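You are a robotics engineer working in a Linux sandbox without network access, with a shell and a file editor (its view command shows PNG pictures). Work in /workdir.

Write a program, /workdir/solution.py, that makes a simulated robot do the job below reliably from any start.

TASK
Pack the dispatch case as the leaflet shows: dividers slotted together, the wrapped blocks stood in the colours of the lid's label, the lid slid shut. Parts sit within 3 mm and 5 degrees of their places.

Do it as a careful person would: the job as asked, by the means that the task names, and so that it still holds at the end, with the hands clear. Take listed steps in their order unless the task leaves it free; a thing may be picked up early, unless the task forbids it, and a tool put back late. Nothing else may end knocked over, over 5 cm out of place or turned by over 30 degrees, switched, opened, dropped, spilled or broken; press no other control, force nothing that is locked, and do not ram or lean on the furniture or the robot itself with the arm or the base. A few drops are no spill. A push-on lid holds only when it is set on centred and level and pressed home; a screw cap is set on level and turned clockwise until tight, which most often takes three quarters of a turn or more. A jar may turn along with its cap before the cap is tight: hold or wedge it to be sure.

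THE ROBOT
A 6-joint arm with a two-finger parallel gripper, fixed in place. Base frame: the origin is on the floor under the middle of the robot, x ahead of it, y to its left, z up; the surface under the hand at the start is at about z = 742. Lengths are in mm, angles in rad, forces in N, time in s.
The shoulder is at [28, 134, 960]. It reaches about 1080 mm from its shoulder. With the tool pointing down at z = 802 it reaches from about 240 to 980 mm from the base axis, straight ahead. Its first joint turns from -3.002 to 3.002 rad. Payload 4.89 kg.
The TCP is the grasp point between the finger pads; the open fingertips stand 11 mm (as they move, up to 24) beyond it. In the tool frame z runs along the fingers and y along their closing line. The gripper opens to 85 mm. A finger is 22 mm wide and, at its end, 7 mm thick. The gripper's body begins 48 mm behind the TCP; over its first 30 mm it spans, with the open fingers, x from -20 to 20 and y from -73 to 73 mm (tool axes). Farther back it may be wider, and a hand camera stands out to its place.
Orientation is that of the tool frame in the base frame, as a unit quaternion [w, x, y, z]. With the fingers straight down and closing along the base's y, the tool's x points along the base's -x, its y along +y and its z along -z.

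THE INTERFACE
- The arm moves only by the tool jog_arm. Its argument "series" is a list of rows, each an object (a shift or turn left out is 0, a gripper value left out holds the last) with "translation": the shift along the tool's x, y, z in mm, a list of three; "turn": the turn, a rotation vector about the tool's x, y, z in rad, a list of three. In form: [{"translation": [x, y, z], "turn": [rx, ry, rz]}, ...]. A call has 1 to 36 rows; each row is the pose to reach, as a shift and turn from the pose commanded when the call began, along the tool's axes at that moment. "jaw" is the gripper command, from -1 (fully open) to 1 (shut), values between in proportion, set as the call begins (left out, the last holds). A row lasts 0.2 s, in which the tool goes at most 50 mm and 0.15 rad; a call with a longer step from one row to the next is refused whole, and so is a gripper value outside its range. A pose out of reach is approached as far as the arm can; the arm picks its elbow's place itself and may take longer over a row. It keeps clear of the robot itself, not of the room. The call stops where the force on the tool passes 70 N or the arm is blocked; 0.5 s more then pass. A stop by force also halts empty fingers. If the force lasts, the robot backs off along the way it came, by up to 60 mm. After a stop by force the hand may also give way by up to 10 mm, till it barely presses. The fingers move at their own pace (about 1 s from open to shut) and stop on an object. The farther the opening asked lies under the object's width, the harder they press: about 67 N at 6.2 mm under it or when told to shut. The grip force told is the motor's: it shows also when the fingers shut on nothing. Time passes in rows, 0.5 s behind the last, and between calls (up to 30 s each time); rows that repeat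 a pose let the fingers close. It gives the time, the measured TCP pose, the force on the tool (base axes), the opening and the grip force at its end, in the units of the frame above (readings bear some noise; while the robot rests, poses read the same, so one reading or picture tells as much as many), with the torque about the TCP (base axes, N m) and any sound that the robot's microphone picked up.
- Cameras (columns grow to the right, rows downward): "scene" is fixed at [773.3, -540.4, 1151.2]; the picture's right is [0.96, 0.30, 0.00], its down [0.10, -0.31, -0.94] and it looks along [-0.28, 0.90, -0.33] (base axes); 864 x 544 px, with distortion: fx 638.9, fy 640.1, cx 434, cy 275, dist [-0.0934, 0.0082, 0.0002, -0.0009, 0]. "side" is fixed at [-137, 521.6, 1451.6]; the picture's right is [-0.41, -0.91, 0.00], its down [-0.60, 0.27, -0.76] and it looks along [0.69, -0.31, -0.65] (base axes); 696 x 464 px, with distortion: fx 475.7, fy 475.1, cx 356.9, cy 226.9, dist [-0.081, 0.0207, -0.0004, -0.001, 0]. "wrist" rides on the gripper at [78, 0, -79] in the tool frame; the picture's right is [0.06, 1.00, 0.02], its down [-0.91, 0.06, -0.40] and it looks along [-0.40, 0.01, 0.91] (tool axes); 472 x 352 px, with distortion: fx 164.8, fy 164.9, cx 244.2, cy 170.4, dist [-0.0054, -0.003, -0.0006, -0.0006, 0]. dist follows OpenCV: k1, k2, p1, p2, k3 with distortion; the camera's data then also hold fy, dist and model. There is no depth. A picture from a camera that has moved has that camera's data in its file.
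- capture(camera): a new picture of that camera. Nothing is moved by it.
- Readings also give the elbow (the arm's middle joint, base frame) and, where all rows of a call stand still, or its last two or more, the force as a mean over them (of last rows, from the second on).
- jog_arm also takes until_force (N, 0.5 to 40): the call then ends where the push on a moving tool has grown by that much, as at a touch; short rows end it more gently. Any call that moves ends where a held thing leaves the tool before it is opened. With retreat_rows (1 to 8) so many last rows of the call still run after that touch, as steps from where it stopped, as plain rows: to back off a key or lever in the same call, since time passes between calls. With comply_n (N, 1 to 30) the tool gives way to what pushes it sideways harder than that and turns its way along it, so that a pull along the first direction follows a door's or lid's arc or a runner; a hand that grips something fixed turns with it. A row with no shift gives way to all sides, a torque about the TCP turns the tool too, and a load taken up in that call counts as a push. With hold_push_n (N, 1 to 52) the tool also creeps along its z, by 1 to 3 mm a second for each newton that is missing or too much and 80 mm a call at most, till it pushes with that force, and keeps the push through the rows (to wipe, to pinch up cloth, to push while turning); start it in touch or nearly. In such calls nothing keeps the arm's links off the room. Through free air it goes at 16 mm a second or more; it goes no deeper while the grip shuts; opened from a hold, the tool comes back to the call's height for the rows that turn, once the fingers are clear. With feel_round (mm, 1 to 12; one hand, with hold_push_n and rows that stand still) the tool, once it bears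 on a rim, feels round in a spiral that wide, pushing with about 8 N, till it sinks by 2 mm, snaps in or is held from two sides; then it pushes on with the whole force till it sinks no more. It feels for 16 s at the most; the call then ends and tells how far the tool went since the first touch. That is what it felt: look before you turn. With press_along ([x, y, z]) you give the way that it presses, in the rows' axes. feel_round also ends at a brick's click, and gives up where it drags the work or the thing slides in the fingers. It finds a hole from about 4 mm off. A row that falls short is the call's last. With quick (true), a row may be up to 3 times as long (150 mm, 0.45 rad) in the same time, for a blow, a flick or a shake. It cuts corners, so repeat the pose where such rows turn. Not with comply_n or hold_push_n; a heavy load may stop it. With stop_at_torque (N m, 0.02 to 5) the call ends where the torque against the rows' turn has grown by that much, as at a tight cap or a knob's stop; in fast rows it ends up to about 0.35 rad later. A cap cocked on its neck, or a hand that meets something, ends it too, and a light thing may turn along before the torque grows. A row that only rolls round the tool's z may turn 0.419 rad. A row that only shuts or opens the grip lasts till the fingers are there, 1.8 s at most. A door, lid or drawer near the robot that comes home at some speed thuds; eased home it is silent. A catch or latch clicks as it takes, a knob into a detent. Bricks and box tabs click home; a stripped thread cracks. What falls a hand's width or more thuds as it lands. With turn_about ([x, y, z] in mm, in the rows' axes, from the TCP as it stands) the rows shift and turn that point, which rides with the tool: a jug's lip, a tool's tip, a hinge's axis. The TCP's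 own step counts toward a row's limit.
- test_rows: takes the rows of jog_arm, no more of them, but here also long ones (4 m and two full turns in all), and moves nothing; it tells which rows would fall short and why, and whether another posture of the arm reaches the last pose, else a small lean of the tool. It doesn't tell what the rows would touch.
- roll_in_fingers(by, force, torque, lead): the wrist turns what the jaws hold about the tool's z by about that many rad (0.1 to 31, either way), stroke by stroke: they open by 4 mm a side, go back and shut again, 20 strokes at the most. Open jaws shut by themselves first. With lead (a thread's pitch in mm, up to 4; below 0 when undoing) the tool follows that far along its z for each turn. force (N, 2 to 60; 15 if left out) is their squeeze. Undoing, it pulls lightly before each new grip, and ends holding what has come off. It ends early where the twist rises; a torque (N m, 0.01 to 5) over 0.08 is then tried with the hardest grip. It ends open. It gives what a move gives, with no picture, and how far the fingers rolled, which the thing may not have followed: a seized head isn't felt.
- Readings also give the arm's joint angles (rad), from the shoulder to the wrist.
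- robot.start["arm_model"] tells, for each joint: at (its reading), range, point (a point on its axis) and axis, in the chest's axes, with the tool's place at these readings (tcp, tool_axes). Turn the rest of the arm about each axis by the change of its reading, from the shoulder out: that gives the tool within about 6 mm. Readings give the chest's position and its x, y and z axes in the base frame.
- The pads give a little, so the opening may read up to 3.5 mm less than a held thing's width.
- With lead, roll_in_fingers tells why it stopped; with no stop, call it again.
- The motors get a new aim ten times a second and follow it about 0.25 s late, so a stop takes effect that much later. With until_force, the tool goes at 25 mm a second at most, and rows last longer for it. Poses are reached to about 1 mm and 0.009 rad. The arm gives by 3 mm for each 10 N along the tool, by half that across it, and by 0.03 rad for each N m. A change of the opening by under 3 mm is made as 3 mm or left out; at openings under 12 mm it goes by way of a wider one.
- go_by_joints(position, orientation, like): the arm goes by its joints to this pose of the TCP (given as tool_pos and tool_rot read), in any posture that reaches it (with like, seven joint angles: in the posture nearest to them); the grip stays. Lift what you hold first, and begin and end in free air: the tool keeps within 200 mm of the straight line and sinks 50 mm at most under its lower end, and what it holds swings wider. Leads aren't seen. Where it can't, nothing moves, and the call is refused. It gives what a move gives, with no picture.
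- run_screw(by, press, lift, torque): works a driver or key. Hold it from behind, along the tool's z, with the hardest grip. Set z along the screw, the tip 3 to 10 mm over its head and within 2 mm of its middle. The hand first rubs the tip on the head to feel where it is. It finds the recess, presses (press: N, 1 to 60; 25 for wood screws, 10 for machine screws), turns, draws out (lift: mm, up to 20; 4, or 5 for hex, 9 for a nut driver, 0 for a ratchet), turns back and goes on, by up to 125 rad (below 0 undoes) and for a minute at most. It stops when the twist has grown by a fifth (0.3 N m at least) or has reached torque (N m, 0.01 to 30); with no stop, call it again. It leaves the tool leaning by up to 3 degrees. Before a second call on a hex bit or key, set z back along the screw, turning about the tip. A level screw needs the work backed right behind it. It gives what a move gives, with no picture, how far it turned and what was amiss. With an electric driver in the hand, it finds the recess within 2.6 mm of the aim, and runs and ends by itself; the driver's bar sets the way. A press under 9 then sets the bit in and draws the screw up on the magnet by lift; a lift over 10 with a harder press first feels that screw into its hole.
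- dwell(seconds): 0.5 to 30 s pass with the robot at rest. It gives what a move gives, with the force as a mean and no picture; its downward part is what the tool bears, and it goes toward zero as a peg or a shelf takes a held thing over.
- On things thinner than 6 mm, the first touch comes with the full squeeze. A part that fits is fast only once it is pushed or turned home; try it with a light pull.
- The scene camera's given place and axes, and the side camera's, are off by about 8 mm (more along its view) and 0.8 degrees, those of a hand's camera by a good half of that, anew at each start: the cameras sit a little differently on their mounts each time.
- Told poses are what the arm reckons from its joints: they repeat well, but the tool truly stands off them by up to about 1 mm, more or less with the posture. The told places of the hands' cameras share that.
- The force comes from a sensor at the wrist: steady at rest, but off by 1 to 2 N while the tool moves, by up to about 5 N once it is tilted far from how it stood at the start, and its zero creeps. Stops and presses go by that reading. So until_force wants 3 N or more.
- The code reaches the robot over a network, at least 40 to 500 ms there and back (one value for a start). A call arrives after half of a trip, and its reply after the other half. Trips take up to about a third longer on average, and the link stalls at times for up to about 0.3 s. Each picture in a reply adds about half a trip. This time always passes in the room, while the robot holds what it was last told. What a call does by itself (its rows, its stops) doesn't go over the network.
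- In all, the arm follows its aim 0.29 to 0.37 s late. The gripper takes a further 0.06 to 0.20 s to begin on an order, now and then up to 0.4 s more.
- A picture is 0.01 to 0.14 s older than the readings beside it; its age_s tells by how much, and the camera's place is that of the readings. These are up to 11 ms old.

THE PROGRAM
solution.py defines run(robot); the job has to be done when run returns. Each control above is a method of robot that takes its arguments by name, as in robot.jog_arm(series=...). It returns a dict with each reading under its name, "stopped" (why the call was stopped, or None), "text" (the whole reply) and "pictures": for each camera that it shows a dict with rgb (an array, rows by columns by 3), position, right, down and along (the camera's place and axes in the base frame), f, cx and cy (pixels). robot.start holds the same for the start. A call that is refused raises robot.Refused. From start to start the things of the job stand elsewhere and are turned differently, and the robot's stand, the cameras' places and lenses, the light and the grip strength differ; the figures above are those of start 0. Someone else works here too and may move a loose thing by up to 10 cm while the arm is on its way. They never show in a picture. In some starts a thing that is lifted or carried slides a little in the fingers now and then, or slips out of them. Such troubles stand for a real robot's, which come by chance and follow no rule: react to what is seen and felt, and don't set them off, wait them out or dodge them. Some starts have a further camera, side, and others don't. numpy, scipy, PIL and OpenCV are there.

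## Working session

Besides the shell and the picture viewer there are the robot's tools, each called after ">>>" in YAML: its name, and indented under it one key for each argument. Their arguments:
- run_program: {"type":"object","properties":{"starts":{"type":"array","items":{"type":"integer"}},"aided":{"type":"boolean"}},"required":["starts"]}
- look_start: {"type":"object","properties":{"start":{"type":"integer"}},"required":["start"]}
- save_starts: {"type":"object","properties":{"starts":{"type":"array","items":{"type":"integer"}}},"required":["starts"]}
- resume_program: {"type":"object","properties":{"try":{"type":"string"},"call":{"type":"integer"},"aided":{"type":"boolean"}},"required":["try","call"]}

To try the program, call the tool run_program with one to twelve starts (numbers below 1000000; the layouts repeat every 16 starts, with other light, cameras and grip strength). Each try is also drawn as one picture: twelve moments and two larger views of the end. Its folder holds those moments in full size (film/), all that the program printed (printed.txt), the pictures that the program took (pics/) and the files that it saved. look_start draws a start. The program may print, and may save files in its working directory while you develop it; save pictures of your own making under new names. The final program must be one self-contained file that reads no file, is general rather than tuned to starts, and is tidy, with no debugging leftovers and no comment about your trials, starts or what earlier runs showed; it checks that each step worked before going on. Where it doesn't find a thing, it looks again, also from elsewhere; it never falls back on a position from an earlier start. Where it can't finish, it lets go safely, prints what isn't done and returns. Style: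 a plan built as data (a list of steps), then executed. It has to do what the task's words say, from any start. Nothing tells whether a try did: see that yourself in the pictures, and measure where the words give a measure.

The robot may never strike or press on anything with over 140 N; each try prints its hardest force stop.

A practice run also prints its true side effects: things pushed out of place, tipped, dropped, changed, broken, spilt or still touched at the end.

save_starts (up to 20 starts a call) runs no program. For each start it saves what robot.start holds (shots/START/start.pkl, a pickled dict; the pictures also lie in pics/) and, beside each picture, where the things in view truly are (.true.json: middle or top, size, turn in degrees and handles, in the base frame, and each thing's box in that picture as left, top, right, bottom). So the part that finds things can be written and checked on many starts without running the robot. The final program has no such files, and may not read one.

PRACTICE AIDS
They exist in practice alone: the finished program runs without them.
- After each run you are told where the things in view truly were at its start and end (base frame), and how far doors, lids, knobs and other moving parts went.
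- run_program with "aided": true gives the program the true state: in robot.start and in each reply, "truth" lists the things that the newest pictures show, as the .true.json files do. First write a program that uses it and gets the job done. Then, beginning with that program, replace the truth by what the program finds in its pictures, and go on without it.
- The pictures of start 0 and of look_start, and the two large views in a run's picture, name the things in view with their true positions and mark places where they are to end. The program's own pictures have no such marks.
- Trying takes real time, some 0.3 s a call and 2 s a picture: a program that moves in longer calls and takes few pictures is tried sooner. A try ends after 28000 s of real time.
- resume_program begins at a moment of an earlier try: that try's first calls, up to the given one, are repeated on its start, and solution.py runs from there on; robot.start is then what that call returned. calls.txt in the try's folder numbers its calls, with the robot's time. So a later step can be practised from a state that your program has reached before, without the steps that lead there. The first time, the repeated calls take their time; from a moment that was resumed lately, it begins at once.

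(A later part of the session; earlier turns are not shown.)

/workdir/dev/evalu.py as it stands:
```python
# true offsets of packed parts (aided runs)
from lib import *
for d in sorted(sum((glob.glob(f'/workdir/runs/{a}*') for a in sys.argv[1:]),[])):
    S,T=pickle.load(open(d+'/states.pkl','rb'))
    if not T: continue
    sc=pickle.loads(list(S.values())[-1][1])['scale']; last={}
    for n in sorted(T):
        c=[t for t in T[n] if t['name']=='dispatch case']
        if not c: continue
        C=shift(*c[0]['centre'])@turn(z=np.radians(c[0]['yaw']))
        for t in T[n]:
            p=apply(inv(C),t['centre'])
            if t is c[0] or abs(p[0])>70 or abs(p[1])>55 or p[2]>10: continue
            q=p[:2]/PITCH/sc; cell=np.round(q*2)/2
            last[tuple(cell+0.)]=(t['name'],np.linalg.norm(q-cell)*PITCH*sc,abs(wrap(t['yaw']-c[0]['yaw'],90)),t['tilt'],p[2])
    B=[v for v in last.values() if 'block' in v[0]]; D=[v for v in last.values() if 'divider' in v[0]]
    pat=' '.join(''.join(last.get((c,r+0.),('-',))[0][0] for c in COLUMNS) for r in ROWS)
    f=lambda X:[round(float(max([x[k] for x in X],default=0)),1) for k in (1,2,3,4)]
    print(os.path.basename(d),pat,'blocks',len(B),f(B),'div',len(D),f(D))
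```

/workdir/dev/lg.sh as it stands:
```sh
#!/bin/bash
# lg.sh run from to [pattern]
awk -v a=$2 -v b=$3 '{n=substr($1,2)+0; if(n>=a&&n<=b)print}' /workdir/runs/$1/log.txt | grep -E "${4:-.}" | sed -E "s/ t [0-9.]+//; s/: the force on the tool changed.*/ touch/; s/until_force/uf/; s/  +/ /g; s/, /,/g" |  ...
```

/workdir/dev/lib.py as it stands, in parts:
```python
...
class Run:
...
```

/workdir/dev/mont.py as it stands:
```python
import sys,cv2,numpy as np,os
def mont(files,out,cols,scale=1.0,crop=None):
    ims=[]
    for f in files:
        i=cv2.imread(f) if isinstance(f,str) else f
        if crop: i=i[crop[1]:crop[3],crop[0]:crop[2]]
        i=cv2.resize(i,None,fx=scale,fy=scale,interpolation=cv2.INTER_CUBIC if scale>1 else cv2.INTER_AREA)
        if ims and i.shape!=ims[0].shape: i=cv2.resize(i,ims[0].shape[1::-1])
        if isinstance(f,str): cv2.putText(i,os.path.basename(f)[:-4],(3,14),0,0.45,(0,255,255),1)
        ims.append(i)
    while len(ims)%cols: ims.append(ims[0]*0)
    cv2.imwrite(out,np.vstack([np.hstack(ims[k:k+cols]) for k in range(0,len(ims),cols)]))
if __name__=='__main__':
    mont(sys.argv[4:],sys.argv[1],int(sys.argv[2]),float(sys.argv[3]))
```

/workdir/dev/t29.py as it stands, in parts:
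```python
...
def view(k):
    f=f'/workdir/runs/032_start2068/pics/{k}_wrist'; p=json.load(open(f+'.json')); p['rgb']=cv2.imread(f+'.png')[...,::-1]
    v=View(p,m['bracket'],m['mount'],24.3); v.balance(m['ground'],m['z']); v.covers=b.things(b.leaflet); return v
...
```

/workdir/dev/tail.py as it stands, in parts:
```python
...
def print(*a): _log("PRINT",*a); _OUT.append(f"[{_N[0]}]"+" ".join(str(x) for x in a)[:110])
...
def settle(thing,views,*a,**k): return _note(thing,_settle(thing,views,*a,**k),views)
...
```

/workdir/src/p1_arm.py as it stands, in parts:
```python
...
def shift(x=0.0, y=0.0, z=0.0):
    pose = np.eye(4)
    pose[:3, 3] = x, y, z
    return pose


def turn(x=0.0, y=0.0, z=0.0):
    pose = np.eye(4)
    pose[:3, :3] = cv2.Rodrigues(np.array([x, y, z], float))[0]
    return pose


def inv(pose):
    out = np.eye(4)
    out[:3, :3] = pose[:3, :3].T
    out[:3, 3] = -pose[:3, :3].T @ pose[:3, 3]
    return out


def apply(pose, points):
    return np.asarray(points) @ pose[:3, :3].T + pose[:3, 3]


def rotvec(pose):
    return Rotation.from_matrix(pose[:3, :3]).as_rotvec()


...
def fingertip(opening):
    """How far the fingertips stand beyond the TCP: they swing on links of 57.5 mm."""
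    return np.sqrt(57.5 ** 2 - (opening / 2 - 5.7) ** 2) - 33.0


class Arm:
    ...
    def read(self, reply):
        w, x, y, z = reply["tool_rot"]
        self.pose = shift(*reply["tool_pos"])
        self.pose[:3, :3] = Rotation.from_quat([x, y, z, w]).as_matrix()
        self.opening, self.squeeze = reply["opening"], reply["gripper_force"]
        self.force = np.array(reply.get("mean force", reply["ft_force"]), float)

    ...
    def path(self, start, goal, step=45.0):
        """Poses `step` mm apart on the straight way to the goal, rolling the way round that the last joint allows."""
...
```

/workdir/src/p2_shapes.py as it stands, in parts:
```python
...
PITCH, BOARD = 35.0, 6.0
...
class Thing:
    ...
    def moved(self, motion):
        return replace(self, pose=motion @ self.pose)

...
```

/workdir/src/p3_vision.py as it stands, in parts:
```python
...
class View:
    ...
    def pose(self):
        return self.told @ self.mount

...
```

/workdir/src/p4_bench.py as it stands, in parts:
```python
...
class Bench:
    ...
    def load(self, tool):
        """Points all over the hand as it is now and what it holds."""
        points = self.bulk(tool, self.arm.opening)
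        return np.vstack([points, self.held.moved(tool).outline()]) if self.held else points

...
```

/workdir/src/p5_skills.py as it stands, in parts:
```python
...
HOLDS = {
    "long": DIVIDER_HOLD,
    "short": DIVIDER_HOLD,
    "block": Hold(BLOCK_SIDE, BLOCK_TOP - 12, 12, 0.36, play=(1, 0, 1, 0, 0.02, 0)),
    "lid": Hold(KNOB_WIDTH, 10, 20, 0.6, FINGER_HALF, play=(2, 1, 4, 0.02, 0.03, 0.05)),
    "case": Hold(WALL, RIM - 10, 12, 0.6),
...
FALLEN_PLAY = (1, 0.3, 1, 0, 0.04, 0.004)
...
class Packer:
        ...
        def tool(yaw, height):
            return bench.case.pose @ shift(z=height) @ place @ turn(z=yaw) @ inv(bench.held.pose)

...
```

View /workdir/dev/a.png

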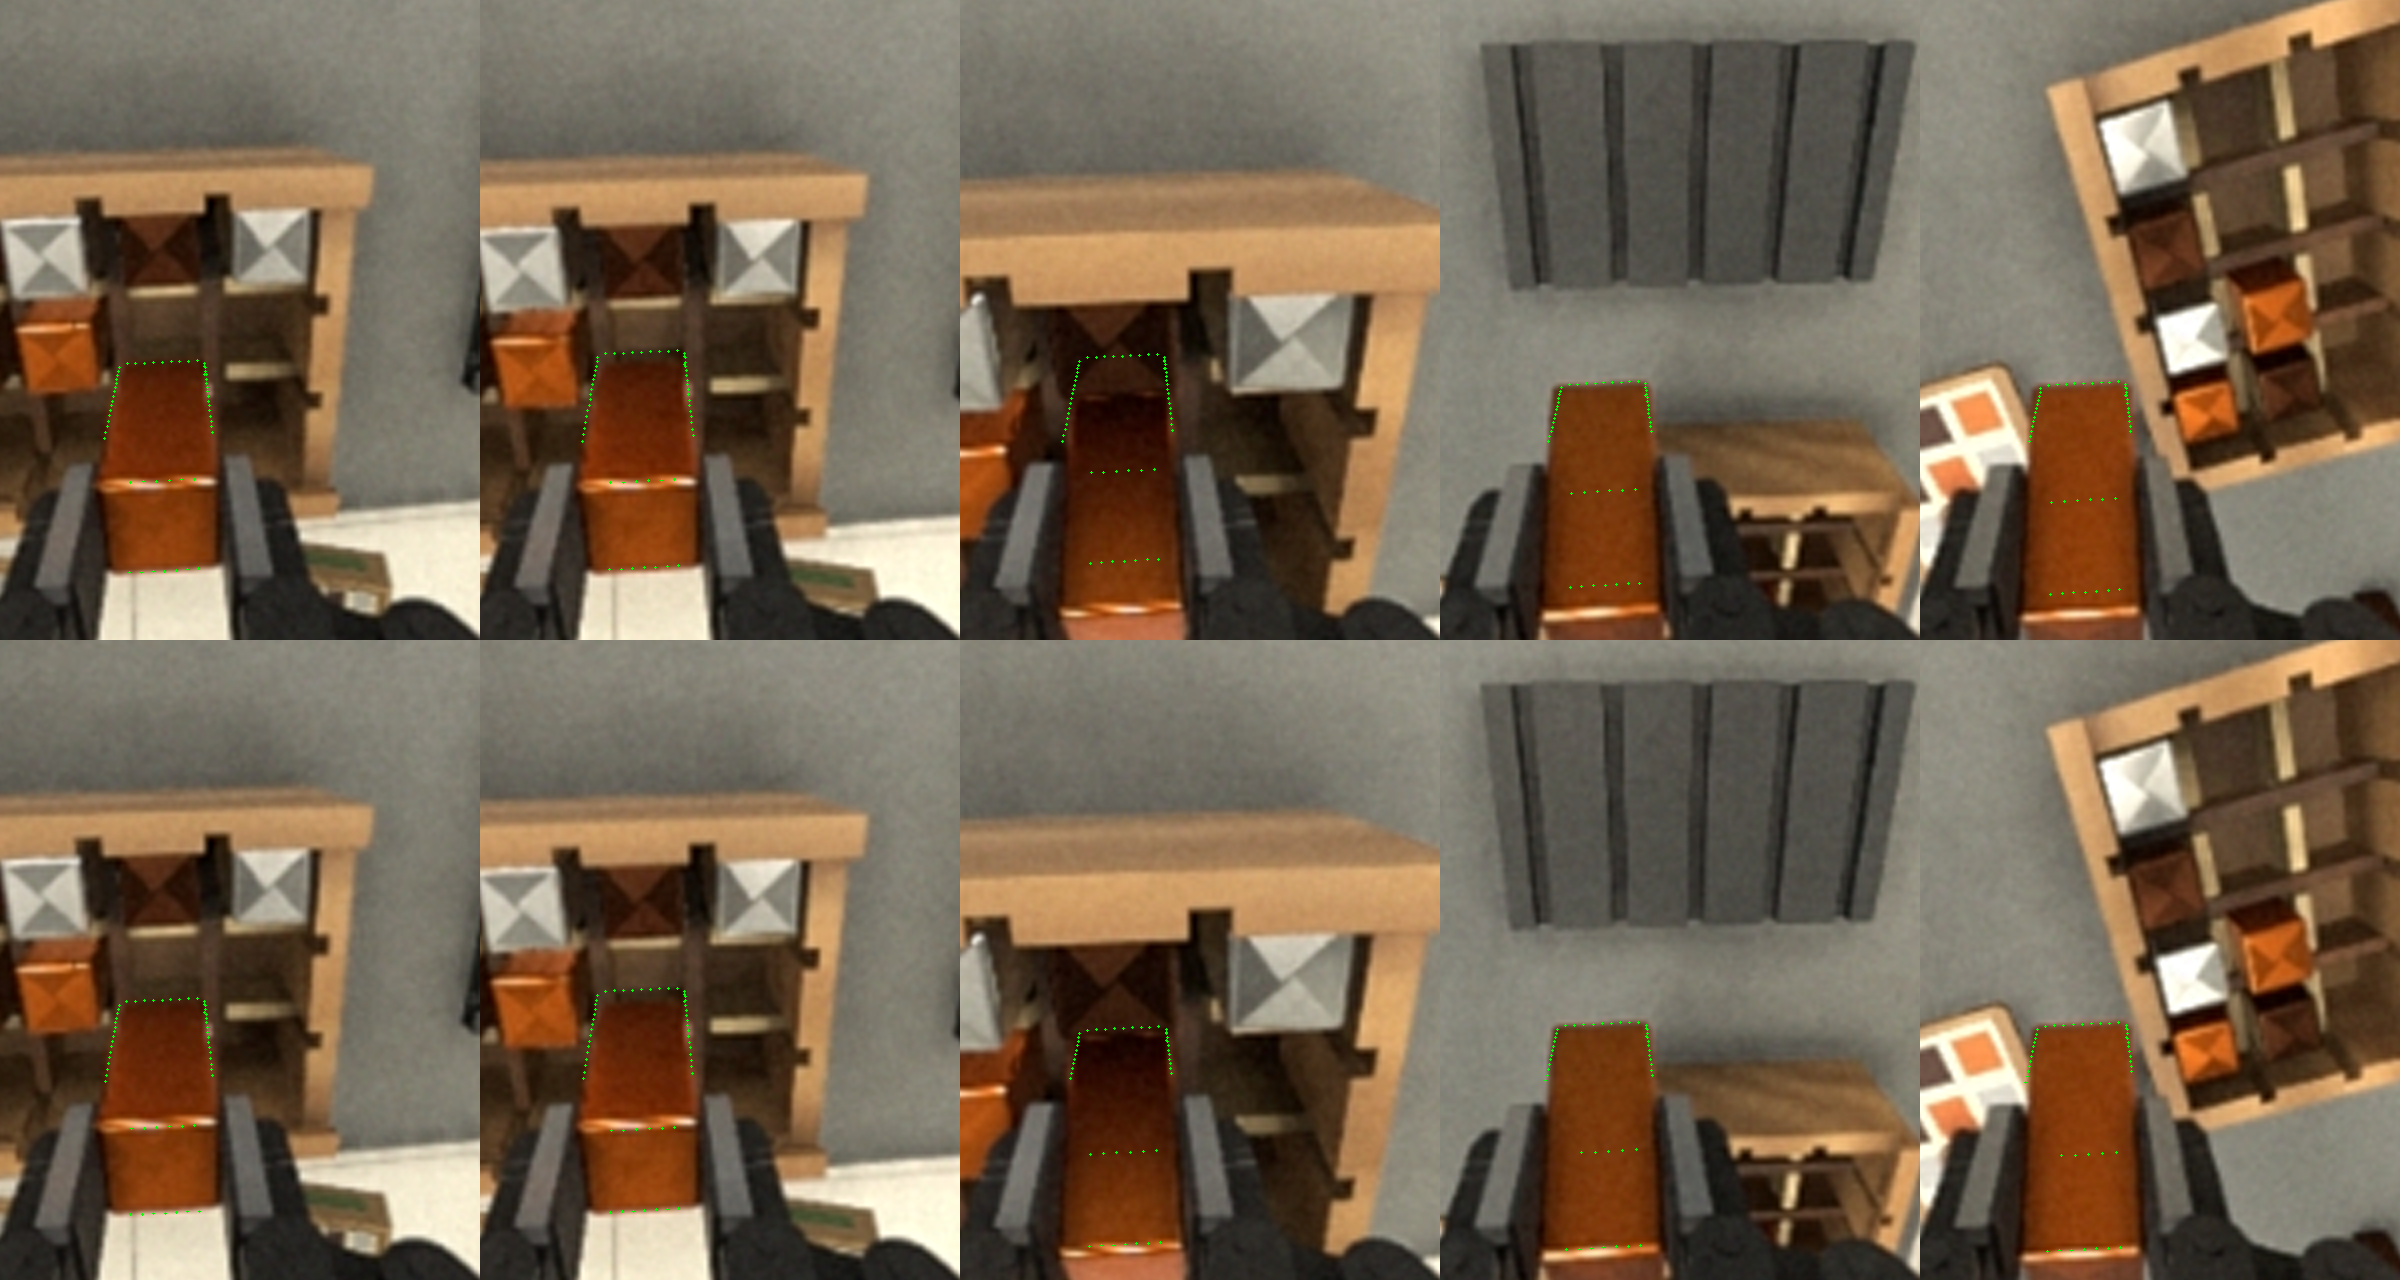

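```bash
cd /workdir && dev/lg.sh 027_start26 466 482 "." 150; dev/lg.sh 033_start2068 380 425 "fit|stand_block|correct|error|PRINT|travel" 150; cat > dev/t30.py <<'E'
import glob,re,numpy as np
D=[]
for f in glob.glob('/workdir/runs/03[13]*/log.txt'):
    L=open(f).read().split('\n'); last=None; err=None
    for l in L:
        m=re.search(r" t [\d.]+ \[([^\]]*)\]",l)
        e=re.search(r"\] error \[([^\]]*)\]",l)
        if e: err=np.array(e.group(1).split(),float); at=last
        if m:
            p=np.array(m.group(1).split(','),float)
            if 'stand_block' in l and 'until_force' in l: D.append([*(p-last)[:2],*(last-at)[:2],*err[:2]])
            last=p
D=np.array(D); print(len(D),D.std(0),np.percentile(np.hypot(D[:,0],D[:,1]),[50,90,99,100]))
E
python3 dev/t30.py; cd dev; python3 evalu.py 031 | tail -30
```

```text
[466] TRUTH silver wrapped block [673.0,691.0,788.0] -65.0 [759.0,817.0]
[466] lift 1196 3 [667.9,688.3,822.2] F [-0.1,1.7,-1.6] T [-0.17,-0.04,-0.05] op 24.3 2.4 
[467] dwell 2.5
[468] dwell 2.7
[469] dwell 2.8
[470] TRUTH silver wrapped block [611.0,633.0,830.0] -45.0 [801.0,858.0]
[470] travel 818 12 [607.5,628.2,864.3] F [-0.3,1.3,-0.5] T [-0.12,-0.03,-0.04] op 24.3 2.3 
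[472] dwell 3.2
[473] dwell 3.2
[474] dwell 2.6
[474] fit check_held block silver [610.31 632.38 801.09] -134.9 d [-0.2 -0. 0.37] [-0. 18. 0.] sc 0.74
[475] TRUTH silver wrapped block [611.0,633.0,826.0] -45.0 [797.0,855.0]
[475] set_down 1252 1 [607.9,629.0,860.9] F [-0.1,1.3,-1.4] T [-0.09,-0.01,-0.02] op 24.3 3.1 
[476] TRUTH silver wrapped block [611.0,633.0,767.0] -45.0 [739.0,796.0]
[476] SLID block [-0.8 0.2 -3.7] 0
[476] set_down 1253 23 {'uf': 4} [608.2,629.5,798.3] F [-0.7,1.6,1.0] T [-0.11,-0.05,-0.01] op 24.3 2.8 
[477] let_go 1204 1 {'jaw': 0.18} [608.1,629.5,798.2] F [-0.45,1.46,-0.25] T [-0.18,-0.03,-0.02] op 34.6 0.1 
[478] set_down 1257 5 [607.8,629.5,837.8] F [0.0,2.2,-1.1] T [-0.24,-0.01,-0.05] op 34.6 0.1 
[479] travel 818 20 {'jaw': 0.14} [611.2,632.3,859.9] F [0.0,0.9,0.3] T [-0.12,0.0,0.01] op 37.1 0.1 
[481] travel 818 20 {'jaw': 0.14} [610.9,632.5,860.1] F [-0.9,0.6,-0.3] T [-0.05,-0.11,0.01] op 37.1 0.0 
[482] fit inspect block silver [610.92 632.9 737.39] -135.1 d [-0.42 -1.13 0. ] [ 0. 0. -1.] sc 0.56
[482] seen block [-0.42 -1.13 0. ] 0.56
[482] tone block [-0.32 0.07] silver
[383] fit check_held block copper [256.82 635.7 763.15] -93.6 d [-1.05 0. -0.08] [ 0. 11. 0.] sc 0.61
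[385] stand_block 1655 8 [256.4,634.0,910.1] F [-0.1,-0.4,-0.5] T [0.07,-0.02,-0.01] op 28.8 0.0 
[386] fit check_case case [239.5 636.02 745.2 ] 176.6 d [-0. 0.13 0. ] [0. 0. 2.] sc 0.87
[386] fit block_is_in block copper [256.84 634.54 753.2 ] 176.3 d [0.1 0.44 0. ] [ 0. 0. -5.] sc 0.73
[387] travel 876 19 {'jaw': 0.13} [449.3,697.3,871.0] F [-0.1,-0.5,0.1] T [0.08,-0.03,0.0] op 36.7 0.1 
[389] travel 876 18 {'jaw': 0.13} [449.1,697.1,870.5] F [-0.1,-0.1,0.1] T [0.03,-0.04,0.0] op 36.7 0.0 
[390] fit inspect block copper [449.84 696.92 745.2 ] -103.9 d [-0.31 0.05 0. ] [ 0. 0. 38.] sc 0.8
[406] travel 876 14 [221.5,637.5,911.3] F [-0.2,-0.3,0.1] T [0.07,-0.05,-0.01] op 24.4 2.2 
[407] fit check_case case [239.53 635.91 745.2 ] 176.5 d [-0.03 0.1 0. ] [ 0. 0. -1.] sc 0.85
[410] fit check_held block copper [221.87 637.33 840.86] -93.4 d [0.44 0. 0.04] [0. 2. 0.] sc 0.68
[410] error [ 0.71 -0.37 10.33] [-2.55 1.47 1.97]
[411] correct 194 5 {'uf': 6} [221.4,636.2,901.5] F [-0.6,-0.28,0.02] T [0.1,-0.1,0.0] op 24.4 1.7 
[412] fit check_case case [239.56 636.06 745.2 ] 176.5 d [-0.02 -0.14 0. ] [0. 0. 0.] sc 0.86
[415] fit check_held block copper [221.45 636.4 830.62] -93.4 d [ 0.12 0. -0.37] [0. 1. 0.] sc 0.58
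[415] error [-0.72 -0.81 0.51] [-2.89 1.16 1.79]
[416] correct 194 3 {'uf': 6} [222.7,636.7,901.5] F [-0.68,-0.3,-0.01] T [0.05,-0.11,0.0] op 24.4 1.7 
[417] stand_block 1649 23 {'uf': 5} [223.0,637.0,833.9] F [-0.3,-0.5,0.0] T [0.1,-0.05,0.0] op 24.4 2.0 
[421] fit check_held block copper [222.92 637.15 763.92] -93.4 d [ 0.17 -0. 0.43] [-0. 9. 0.] sc 0.64
[423] stand_block 1655 8 [222.8,636.7,909.7] F [-0.2,-0.1,-0.4] T [0.03,-0.03,-0.01] op 29.1 0.2 
[424] fit check_case case [239.47 636.02 745.2 ] 176.5 d [0.09 0.05 0. ] [0. 0. 0.] sc 0.85
[424] fit block_is_in block copper [222.93 636.6 753.2 ] 176.8 d [-0.95 0.42 0. ] [0. 0. 5.] sc 0.66
[425] travel 876 19 {'jaw': 0.13} [513.4,665.6,870.1] F [-0.4,-0.3,0.1] T [0.05,-0.07,-0.02] op 37.2 0.0 
108 [0.2790388  0.29552417 0.5475433  0.49662441 0.43691009 0.40887677] [0.36055513 0.58816663 0.94681228 1.02956301]
031_start3 csds dccd -ds- blocks 10 [0.8, 1.0, 0.0, -4.0] div 5 [0.7, 0.0, 0.0, -17.0]
031_start37 csds dccd -ds- blocks 10 [2.2, 1.0, 0.0, -4.0] div 5 [1.0, 0.0, 1.0, -16.0]
031_start4 csd- d-cd sdsc blocks 10 [1.7, 1.0, 0.0, -4.0] div 5 [1.0, 0.0, 0.0, -17.0]
031_start6 csd- dccd sds- blocks 10 [3.1, 1.0, 0.0, -4.0] div 5 [1.1, 0.0, 0.0, -16.0]
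031_start70 csds dc-d -dsc blocks 10 [2.9, 1.0, 0.0, -4.0] div 5 [1.1, 1.0, 0.0, -16.0]
031_start8 csds dc-d -dsc blocks 10 [2.0, 1.0, 0.0, -4.0] div 5 [1.5, 0.0, 0.0, -16.0]
```

```bash
cd /workdir && cat > dev/t31.py <<'E'
import glob,re,numpy as np
D=[]
for f in sorted(glob.glob('/workdir/runs/0*/log.txt')):
    if f.split('/')[-2][:3]<'025': continue
    step=''
    for l in open(f):
        if '=====' in l: step=l.split('=====')[1].strip()
        if 'STOCK' in l: sc=float(l.split('scale')[1].split()[0])
        m=re.search(r"fit block_is_in .* d \[([^\]]*)\] \[([^\]]*)\] sc (.*)",l)
        if m:
            d=np.array(m.group(1).split(),float); D.append((np.hypot(*d[:2]),f.split('/')[-2],step,d[:2],m.group(2).split()[-1],m.group(3),sc))
r=np.array([d[0] for d in D]); print(len(D),np.percentile(r,[50,75,90,95,99]))
for d in sorted(D,key=lambda d:-d[0])[:16]: print(round(d[0],1),*d[1:])
for s in sorted({d[2] for d in D}): print(s,np.sqrt(np.mean([d[0]**2 for d in D if d[2]==s])).round(2),np.mean([d[3] for d in D if d[2]==s],0).round(2),np.std([d[3] for d in D if d[2]==s],0).round(2))
E
python3 dev/t31.py; cat dev/evalu.py
```

```text
264 [0.87843428 1.19636474 1.58780379 2.13809732 2.8438911 ]
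5.2 031_start70 stand block 1 of row 2 [ 5.16 -0.31] -2. 0.52 0.972
3.9 027_start19 stand block 1 of row 2 [3.87 0.7 ] -64. 0.49 1.027
2.9 027_start41 stand block 4 of row 3 [-1.95  2.13] -51. 0.75 1.03
2.8 027_start19 stand block 3 of row 1 [0.84 2.69] -6. 0.54 1.027
2.6 025_start13 stand block 1 of row 1 [-1.5  -2.18] -13. 0.75 0.986
2.6 027_start21 stand block 2 of row 1 [-1.77 -1.93] 18. 0.68 0.972
2.5 031_start70 stand block 2 of row 1 [ 1.68 -1.88] -11. 0.74 0.972
2.5 025_start14 stand block 1 of row 1 [2.06 1.35] -1. 0.69 1.02
2.5 027_start26 stand block 1 of row 2 [-2.31  0.83] -21. 0.58 0.986
2.4 027_start27 stand block 3 of row 1 [-0.33  2.39] 2. 0.59 0.973
2.4 027_start18 stand block 1 of row 1 [-2.    1.24] 4. 0.71 0.993
2.3 025_start1 stand block 1 of row 1 [2.09 0.89] -31. 0.69 0.96
2.2 027_start31 stand block 3 of row 1 [-0.71  2.09] -21. 0.58 0.965
2.1 033_start2068 stand block 2 of row 3 [2.1  0.46] -17. 0.58 1.0
2.1 031_start4 stand block 1 of row 1 [ 2.05 -0.3 ] -39. 0.67 0.999
2.0 031_start3 stand block 3 of row 1 [0.08 2.  ] -30. 0.55 1.026
stand block 1 of row 1 1.48 [ 0.3  -0.07] [1.1  0.94]
stand block 1 of row 2 1.8 [0.38 0.1 ] [1.64 0.65]
stand block 1 of row 3 0.92 [0.29 0.34] [0.47 0.65]
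stand block 2 of row 1 1.08 [-0.15 -0.28] [0.7  0.76]
stand block 2 of row 2 0.97 [-0.08  0.08] [0.78 0.57]
stand block 2 of row 3 1.09 [ 0.08 -0.11] [0.8  0.73]
stand block 3 of row 1 1.31 [-0.11  0.59] [0.68 0.94]
stand block 3 of row 2 0.83 [-0.05  0.05] [0.57 0.6 ]
stand block 3 of row 3 0.9 [-0.1   0.42] [0.58 0.53]
stand block 4 of row 1 0.77 [-0.28 -0.12] [0.5 0.5]
stand block 4 of row 2 1.02 [-0.34 -0.06] [0.65 0.71]
stand block 4 of row 3 1.21 [-0.42  0.34] [0.66 0.86]
# true offsets of packed parts (aided runs)
from lib import *
for d in sorted(sum((glob.glob(f'/workdir/runs/{a}*') for a in sys.argv[1:]),[])):
    S,T=pickle.load(open(d+'/states.pkl','rb'))
    if not T: continue
    sc=pickle.loads(list(S.values())[-1][1])['scale']; last={}
    for n in sorted(T):
        c=[t for t in T[n] if t['name']=='dispatch case']
        if not c: continue
        C=shift(*c[0]['centre'])@turn(z=np.radians(c[0]['yaw']))
        for t in T[n]:
            p=apply(inv(C),t['centre'])
            if t is c[0] or abs(p[0])>70 or abs(p[1])>55 or p[2]>10: continue
            q=p[:2]/PITCH/sc; cell=np.round(q*2)/2
            last[tuple(cell+0.)]=(t['name'],np.linalg.norm(q-cell)*PITCH*sc,abs(wrap(t['yaw']-c[0]['yaw'],90)),t['tilt'],p[2])
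    B=[v for v in last.values() if 'block' in v[0]]; D=[v for v in last.values() if 'divider' in v[0]]
    pat=' '.join(''.join(last.get((c,r+0.),('-',))[0][0] for c in COLUMNS) for r in ROWS)
    f=lambda X:[round(float(max([x[k] for x in X],default=0)),1) for k in (1,2,3,4)]
    print(os.path.basename(d),pat,'blocks',len(B),f(B),'div',len(D),f(D))
```

```bash
cd /workdir/dev && cat > t32.py <<'E'
from lib import *
for d in ('031_start6','031_start70'):
    S,T=pickle.load(open('/workdir/runs/'+d+'/states.pkl','rb'))
    sc=pickle.loads(list(S.values())[-1][1])['scale']; H={}
    for n in sorted(T):
        c=[t for t in T[n] if t['name']=='dispatch case']
        if not c: continue
        C=shift(*c[0]['centre'])@turn(z=np.radians(c[0]['yaw']))
        for t in T[n]:
            p=apply(inv(C),t['centre'])
            if t is c[0] or abs(p[0])>70 or abs(p[1])>55 or p[2]>-2 or 'block' not in t['name']: continue
            q=p[:2]/PITCH/sc; cell=np.round(q*2)/2; o=tuple(((q-cell)*PITCH*sc).round(1).tolist())
            h=H.setdefault(tuple((cell+0.).tolist()),[])
            if not h or h[-1][1]!=o: h.append((n,o))
    print(d,sc,[ (k,v[0]) for k,v in S.items()][-2:])
    for k,h in H.items(): print(k,h[:1],h[-2:])
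E
python3 t32.py; grep "fit block_is_in" ../runs/031_start6/log.txt | cut -c1-130
```

```text
031_start6 0.97539776697672 [('enter the lid in its grooves', 663), ('slide the lid shut', 720)]
(-1.5, 1.0) [(221, (-0.4, -0.7))] [(714, (1.2, 0.8)), (725, (0.7, 0.0))]
(-0.5, 1.0) [(258, (0.2, -0.3))] [(714, (1.8, -0.2)), (725, (1.2, -1.0))]
(0.5, 1.0) [(298, (0.6, -0.9))] [(714, (1.4, -0.7)), (725, (0.9, -1.5))]
(-1.5, 0.0) [(375, (0.2, -0.3))] [(714, (0.7, 1.2)), (725, (0.2, 0.3))]
(-0.5, 0.0) [(413, (-0.4, -0.7))] [(714, (0.4, 0.7)), (725, (-0.1, -0.2))]
(0.5, 0.0) [(458, (1.0, -1.5))] [(714, (2.6, -1.6)), (725, (2.0, -2.4))]
(1.5, 0.0) [(500, (-0.2, 0.3))] [(714, (1.2, -0.1)), (725, (0.6, -0.9))]
(-1.5, -1.0) [(543, (0.6, -0.8))] [(714, (1.9, 0.3)), (725, (0.5, 0.1))]
(-0.5, -1.0) [(581, (0.4, 0.7))] [(714, (1.3, 1.2)), (725, (0.8, 0.4))]
(0.5, -1.0) [(623, (0.8, 0.1))] [(714, (1.0, 0.7)), (725, (0.5, -0.1))]
031_start70 0.9722520258238009 [('enter the lid in its grooves', 730), ('slide the lid shut', 787)]
(-1.5, 1.0) [(315, (-0.5, -0.6))] [(850, (-1.1, -0.1)), (879, (0.0, -0.9))]
(-0.5, 1.0) [(352, (1.7, -2.5))] [(879, (2.1, -2.4)), (880, (1.1, -2.6))]
(0.5, 1.0) [(389, (-1.3, -0.4))] [(850, (-0.8, 0.1)), (879, (-0.5, -0.9))]
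(1.5, 1.0) [(427, (-0.6, -0.0))] [(850, (-1.3, 1.1)), (879, (-0.1, 0.3))]
(-1.5, 0.0) [(465, (0.1, -0.3))] [(850, (-0.2, 0.4)), (879, (0.1, -0.6))]
(-0.5, 0.0) [(502, (-0.2, 0.3))] [(783, (0.5, 0.6)), (850, (-0.4, 0.4))]
(1.5, 0.0) [(577, (-0.1, 0.3))] [(756, (-0.1, -0.3)), (780, (-0.1, 0.6))]
(-0.5, -1.0) [(653, (0.1, -0.4))] [(850, (-0.4, 0.7)), (879, (0.8, -0.1))]
(0.5, -1.0) [(691, (-0.4, -0.8))] [(821, (-0.3, -1.3)), (850, (-0.5, -0.3))]
(1.5, -1.0) [(728, (0.1, -1.4))] [(850, (0.2, -0.1)), (879, (0.4, -1.0))]
[223]   fit block_is_in block copper [255.14 582.57 754.59] 101.4 d [-0.04  0.44  0.  ] [0. 0. 2.] sc 0.63
[260]   fit block_is_in block silver [249.42 616.66 754.59] 101.0 d [ 0.22 -0.44  0.  ] [ 0.  0. -6.] sc 0.73
[300]   fit block_is_in block dark [242.92 651.08 754.59] 102.2 d [ 1.28 -0.67  0.  ] [ 0.  0. 15.] sc 0.32
[337]   fit block_is_in block silver [235.79 682.78 754.59] 101.7 d [-0.39 -0.23  0.  ] [0. 0. 6.] sc 0.79
[377]   fit block_is_in block dark [289.53 590.   754.59] 101.4 d [ 0.51 -0.71  0.  ] [0. 0. 0.] sc 0.32
[415]   fit block_is_in block copper [282.38 622.16 754.59] 104.1 d [-0.99 -0.14  0.  ] [ 0.  0. 49.] sc 0.69
[460]   fit block_is_in block copper [276.85 657.5  754.59] 103.2 d [ 0.93 -1.6   0.  ] [ 0.  0. 33.] sc 0.67
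[502]   fit block_is_in block dark [269.5  689.2  754.59] 100.6 d [-0.83 -0.72  0.  ] [  0.   0. -12.] sc 0.53
[545]   fit block_is_in block silver [322.42 596.72 754.59] 101.4 d [0.76 0.28 0.  ] [0. 0. 2.] sc 0.8
[583]   fit block_is_in block dark [314.52 629.72 754.59] 100.1 d [0.34 1.36 0.  ] [  0.   0. -21.] sc 0.6
[625]   fit block_is_in block silver [308.26 663.3  754.59] 101.6 d [0.43 1.08 0.  ] [0. 0. 4.] sc 0.77
[663]   fit block_is_in block copper [302.45 697.65 754.59] 100.9 d [ 1.02 -0.14  0.  ] [ 0.  0. -8.] sc 0.78
```

```bash
cd /workdir/dev && cat > t33.py <<'E'
from state import *
import re
out=[]
for d in sorted(glob.glob('/workdir/runs/0*')):
    name=os.path.basename(d)
    if name[:3] not in sys.argv[2:] or not os.path.exists(d+'/views.pkl'): continue
    R=Run(name); L=open(d+'/log.txt').read().split('\n'); D={}
    for i,l in enumerate(L):
        m=re.search(r"fit check_held .* d \[([^\]]*)\] \[([^\]]*)\] sc",l)
        if m:
            nxt=next((x.split()[1] for x in L[i+1:] if len(x.split())>1 and x.split()[1] not in('TRUTH','SLID','INHAND')),'')
            D[len(D)]=(np.array(m.group(1).split(),float),np.array(m.group(2).split(),float)/1000,nxt)
    F=[f for f in R.fits if f[5]=='check_held']
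    assert len(F)==len(D),(name,len(F),len(D))
    for k,(n,kind,pose,scale,score,by,col,*fallen) in enumerate(F):
        dt,dr,nxt=D[k]; v=R.view(n); op=R.meta[n]['opening']
        held=Thing(kind,inv(v.tool)@pose@inv(shift(*dt)@turn(*dr)),scale,0,col,bool(fallen and fallen[0]))
        play=FALLEN_PLAY if held.fallen else HOLDS[kind].play; pads=shift(z=fingertip(op)-6)
        fs=[settle(held.moved(v.tool@pads@shift(z=z)@turn(y=t)@inv(pads)),[v],(*play,0),(6,4,2.5,1.5),inv(held.pose)@pads).moved(inv(v.tool)) for z,t in product((0,-12,-8,-4,4,8,12),(0,-0.24,-0.12,0.12,0.24))]
        E=[inv(pads)@f.pose@inv(held.pose)@pads for f in fs]
        out.append((name,n,kind,col,held.fallen,nxt,np.array([(e[0,3],e[2,3],rotvec(e)[1],f.score) for e,f in zip(E,fs)])))
pickle.dump(out,open(sys.argv[1],'wb'))
E
(timeout 570 python3 t33.py h1.pkl 031 033 030 &  timeout 570 python3 t33.py h2.pkl 027 026; wait); ls -la h?.pkl
```

```text
-rw-r--r-- 1 agent agent 719932 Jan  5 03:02 h1.pkl
-rw-r--r-- 1 agent agent 496794 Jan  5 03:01 h2.pkl
```

```bash
cd /workdir/dev && cat > t34.py <<'E'
import pickle,numpy as np
np.set_printoptions(precision=2,suppress=True,linewidth=200)
O=pickle.load(open('h1.pkl','rb'))+pickle.load(open('h2.pkl','rb'))
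G={}
for name,n,kind,col,fallen,nxt,A in O:
    G.setdefault(('div' if kind in('long','short') else kind,fallen,nxt),[]).append((name,n,col,A))
for k,v in sorted(G.items()):
    gain=np.array([A[:,3].max()-A[0,3] for *_,A in v]); print(k,len(v),'nominal',np.percentile([A[0,3] for *_,A in v],[0,5,50]),'gain',np.percentile(gain,[50,90,100]))
    for i in np.argsort(-gain)[:4]:
        name,n,col,A=v[i]
        if gain[i]>0.1: print('     ',name,n,col,A[0],A[A[:,3].argmax()])
E
python3 t34.py
```

```text
('block', False, 'error') 386 nominal [0.39 0.51 0.64] gain [0.   0.06 0.26]
      031_start6 288 dark [ 0.24 -0.47  0.08  0.47] [-4.98  6.15  0.07  0.73]
      031_start3 593 dark [ 0.46 -0.06  0.01  0.42] [ 1.96 -1.81  0.1   0.62]
      031_start6 283 dark [-0.83 -0.1  -0.02  0.41] [-1.18 -0.16 -0.13  0.6 ]
      031_start70 380 dark [0.29 0.74 0.07 0.58] [ 0.2  -3.1   0.    0.75]
('block', False, 'let_go') 192 nominal [0.39 0.47 0.62] gain [0.03 0.12 0.32]
      033_start2102 469 dark [-1.73 -1.82 -0.04  0.39] [-0.18 -4.17 -0.12  0.7 ]
      031_start6 496 dark [-1.79 -1.67 -0.02  0.45] [-3.66  5.2  -0.1   0.74]
      031_start70 423 silver [-0.55 -0.82 -0.01  0.49] [-3.08  1.46  0.01  0.71]
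      031_start6 409 copper [ 0.54  0.06 -0.03  0.59] [-3.73  4.88 -0.12  0.79]
('block', False, 'set_down') 81 nominal [0.62 0.66 0.81] gain [0.   0.02 0.11]
      027_start19 696 copper [-1.13  0.64 -0.    0.71] [-3.93  4.66  0.1   0.82]
('div', False, 'error') 258 nominal [0.26 0.38 0.55] gain [0.03 0.1  0.19]
      030_start0 415 brown [ 0.   -0.    0.    0.31] [0.   4.   0.24 0.5 ]
      031_start3 142 brown [-0.    0.    0.    0.42] [ 0.    4.   -0.24  0.6 ]
      027_start26 72 cream [-0.  -0.   0.   0.5] [ 0.   -8.    0.    0.66]
      026_start4 140 brown [-0.   -0.   -0.    0.53] [ 0.   -8.   -0.24  0.69]
('div', False, 'set_down') 1 nominal [0.52 0.52 0.52] gain [0.24 0.24 0.24]
      026_start4 179 brown [-0.   -0.    0.    0.52] [-0.    4.   -0.24  0.75]
('div', True, 'set_down') 43 nominal [0.13 0.37 0.67] gain [0.02 0.17 0.27]
      030_start0 527 brown [-0.06 -0.24 -0.    0.52] [2.35 1.35 0.17 0.79]
      030_start3 445 brown [-0.22  0.38 -0.    0.58] [-1.78  6.84  0.13  0.85]
      030_start10 183 cream [-0.01  0.02 -0.    0.13] [-0.03 -7.96 -0.    0.36]
      027_start70 153 brown [-0.33  0.51  0.01  0.59] [-1.89  7.23  0.16  0.81]
('lid', False, 'enter_lid') 17 nominal [0.29 0.75 0.92] gain [0.   0.   0.64]
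      033_start2102 685  [ 1.1  -0.88 -0.08  0.29] [-1.37 -0.77 -0.28  0.93]
('lid', False, 'error') 44 nominal [0.26 0.37 0.89] gain [0.   0.   0.65]
      033_start2102 682  [ 0.97 -1.61 -0.05  0.26] [-1.3  -0.82 -0.28  0.91]
      033_start2102 678  [ 0.92 -0.77 -0.06  0.28] [-1.26 -0.8  -0.27  0.91]
      033_start2102 680  [ 1.4  -2.46 -0.04  0.28] [-1.29 -0.81 -0.28  0.91]
('lid', False, 'find_grooves') 4 nominal [0.85 0.85 0.88] gain [0. 0. 0.]
```

```bash
cd /workdir && cat > dev/t30.py <<'E'
import glob,re,numpy as np
D=[];N=[]
for f in glob.glob('/workdir/runs/03[13]*/log.txt')+glob.glob('/workdir/runs/02[57]*/log.txt'):
    L=open(f).read().split('\n'); last=None
    for l in L:
        m=re.search(r" F \[([^\]]*)\]",l)
        if m:
            p=np.array(m.group(1).split(','),float)
            if 'stand_block' in l and 'until_force' in l: D.append(p-last); N.append(f.split('/')[-2]+l[:6])
            last=p
D=np.array(D); print(len(D),D.mean(0),D.std(0))
for i in np.argsort(-D[:,2])[:10]: print(N[i],D[i])
E
python3 dev/t30.py; dev/lg.sh 027_start27 380 392 "." 150 | grep -v dwell
```

```text
265 [ 0.01079245 -0.05535849  0.056     ] [0.39564675 0.34794486 0.3993729 ]
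031_start8[422]  [-0.89 -0.1   1.42]
033_start2102[587]  [ 0.16 -0.64  1.34]
033_start2102[265]  [-0.21  0.52  1.22]
027_start21[744]  [-0.38  0.4   1.15]
031_start8[459]  [0.6  0.14 1.01]
033_start2119[622]  [ 0.27 -0.32  0.88]
031_start3[183]  [ 0.45 -0.1   0.88]
031_start37[369]  [0.06 0.08 0.87]
033_start2119[458]  [ 0.33 -1.02  0.85]
031_start4[564]  [-0.3   0.23  0.85]
[380] fit check_case case [584.54 319.64 733.56] -43.7 d [-0.09 0.32 0. ] [ 0. 0. -1.] sc 0.79
[383] fit check_held block copper [570.84 331.06 828.78] -133.8 d [1.33 0. 1.93] [ -0. -27. -0.] sc 0.46
[383] error [ 0.48 -0.58 10.16] [ 3.1 -6.15 -2.1 ]
[384] TRUTH copper wrapped block [572.0,332.0,846.0] 47.0 [818.0,875.0]
[384] correct 183 5 {'uf': 6} [572.3,332.1,887.4] F [0.59,-0.1,-0.42] T [0.02,0.09,0.02] op 24.1 2.7 
[385] fit check_case case [584.13 319.62 733.56] -43.7 d [-0.29 -0.3 0. ] [ 0. 0. -0.] sc 0.78
[388] fit check_held block copper [571.65 331.95 816.63] -133.3 d [ 0.19 -0. -0.4 ] [-0. 1. -0.] sc 0.59
[388] error [ 0.39 -0.64 0.35] [-1.8 1.47 6.6 ]
[389] correct 183 3 {'uf': 6} [573.5,331.3,887.3] F [0.46,0.59,-0.55] T [-0.07,0.04,0.03] op 24.1 3.0 
[390] TRUTH copper wrapped block [573.0,331.0,804.0] 46.0 [775.0,832.0]
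[390] SLID block [ 0.6 0. -4.4] 1
[390] stand_block 1502 22 {'uf': 5} [573.6,331.8,842.0] F [0.2,-0.4,-0.6] T [0.08,0.0,0.04] op 24.1 2.7 stopped in row 18 touch
[391] TRUTH copper wrapped block [572.0,330.0,849.0] 46.0 [821.0,878.0]
[391] stand_block 1504 5 [572.6,330.6,887.8] F [0.6,0.1,-0.5] T [0.0,0.06,0.02] op 24.1 2.9 
[391] PRINT stand block 2 of row 2: the block doesn't go in
[392] TRUTH copper wrapped block [573.0,330.0,871.0] 46.0 [843.0,900.0]
[392] rise 803 1 [572.9,330.4,909.2] F [0.9,0.4,-0.9] T [-0.03,0.1,0.02] op 24.1 2.8 
```

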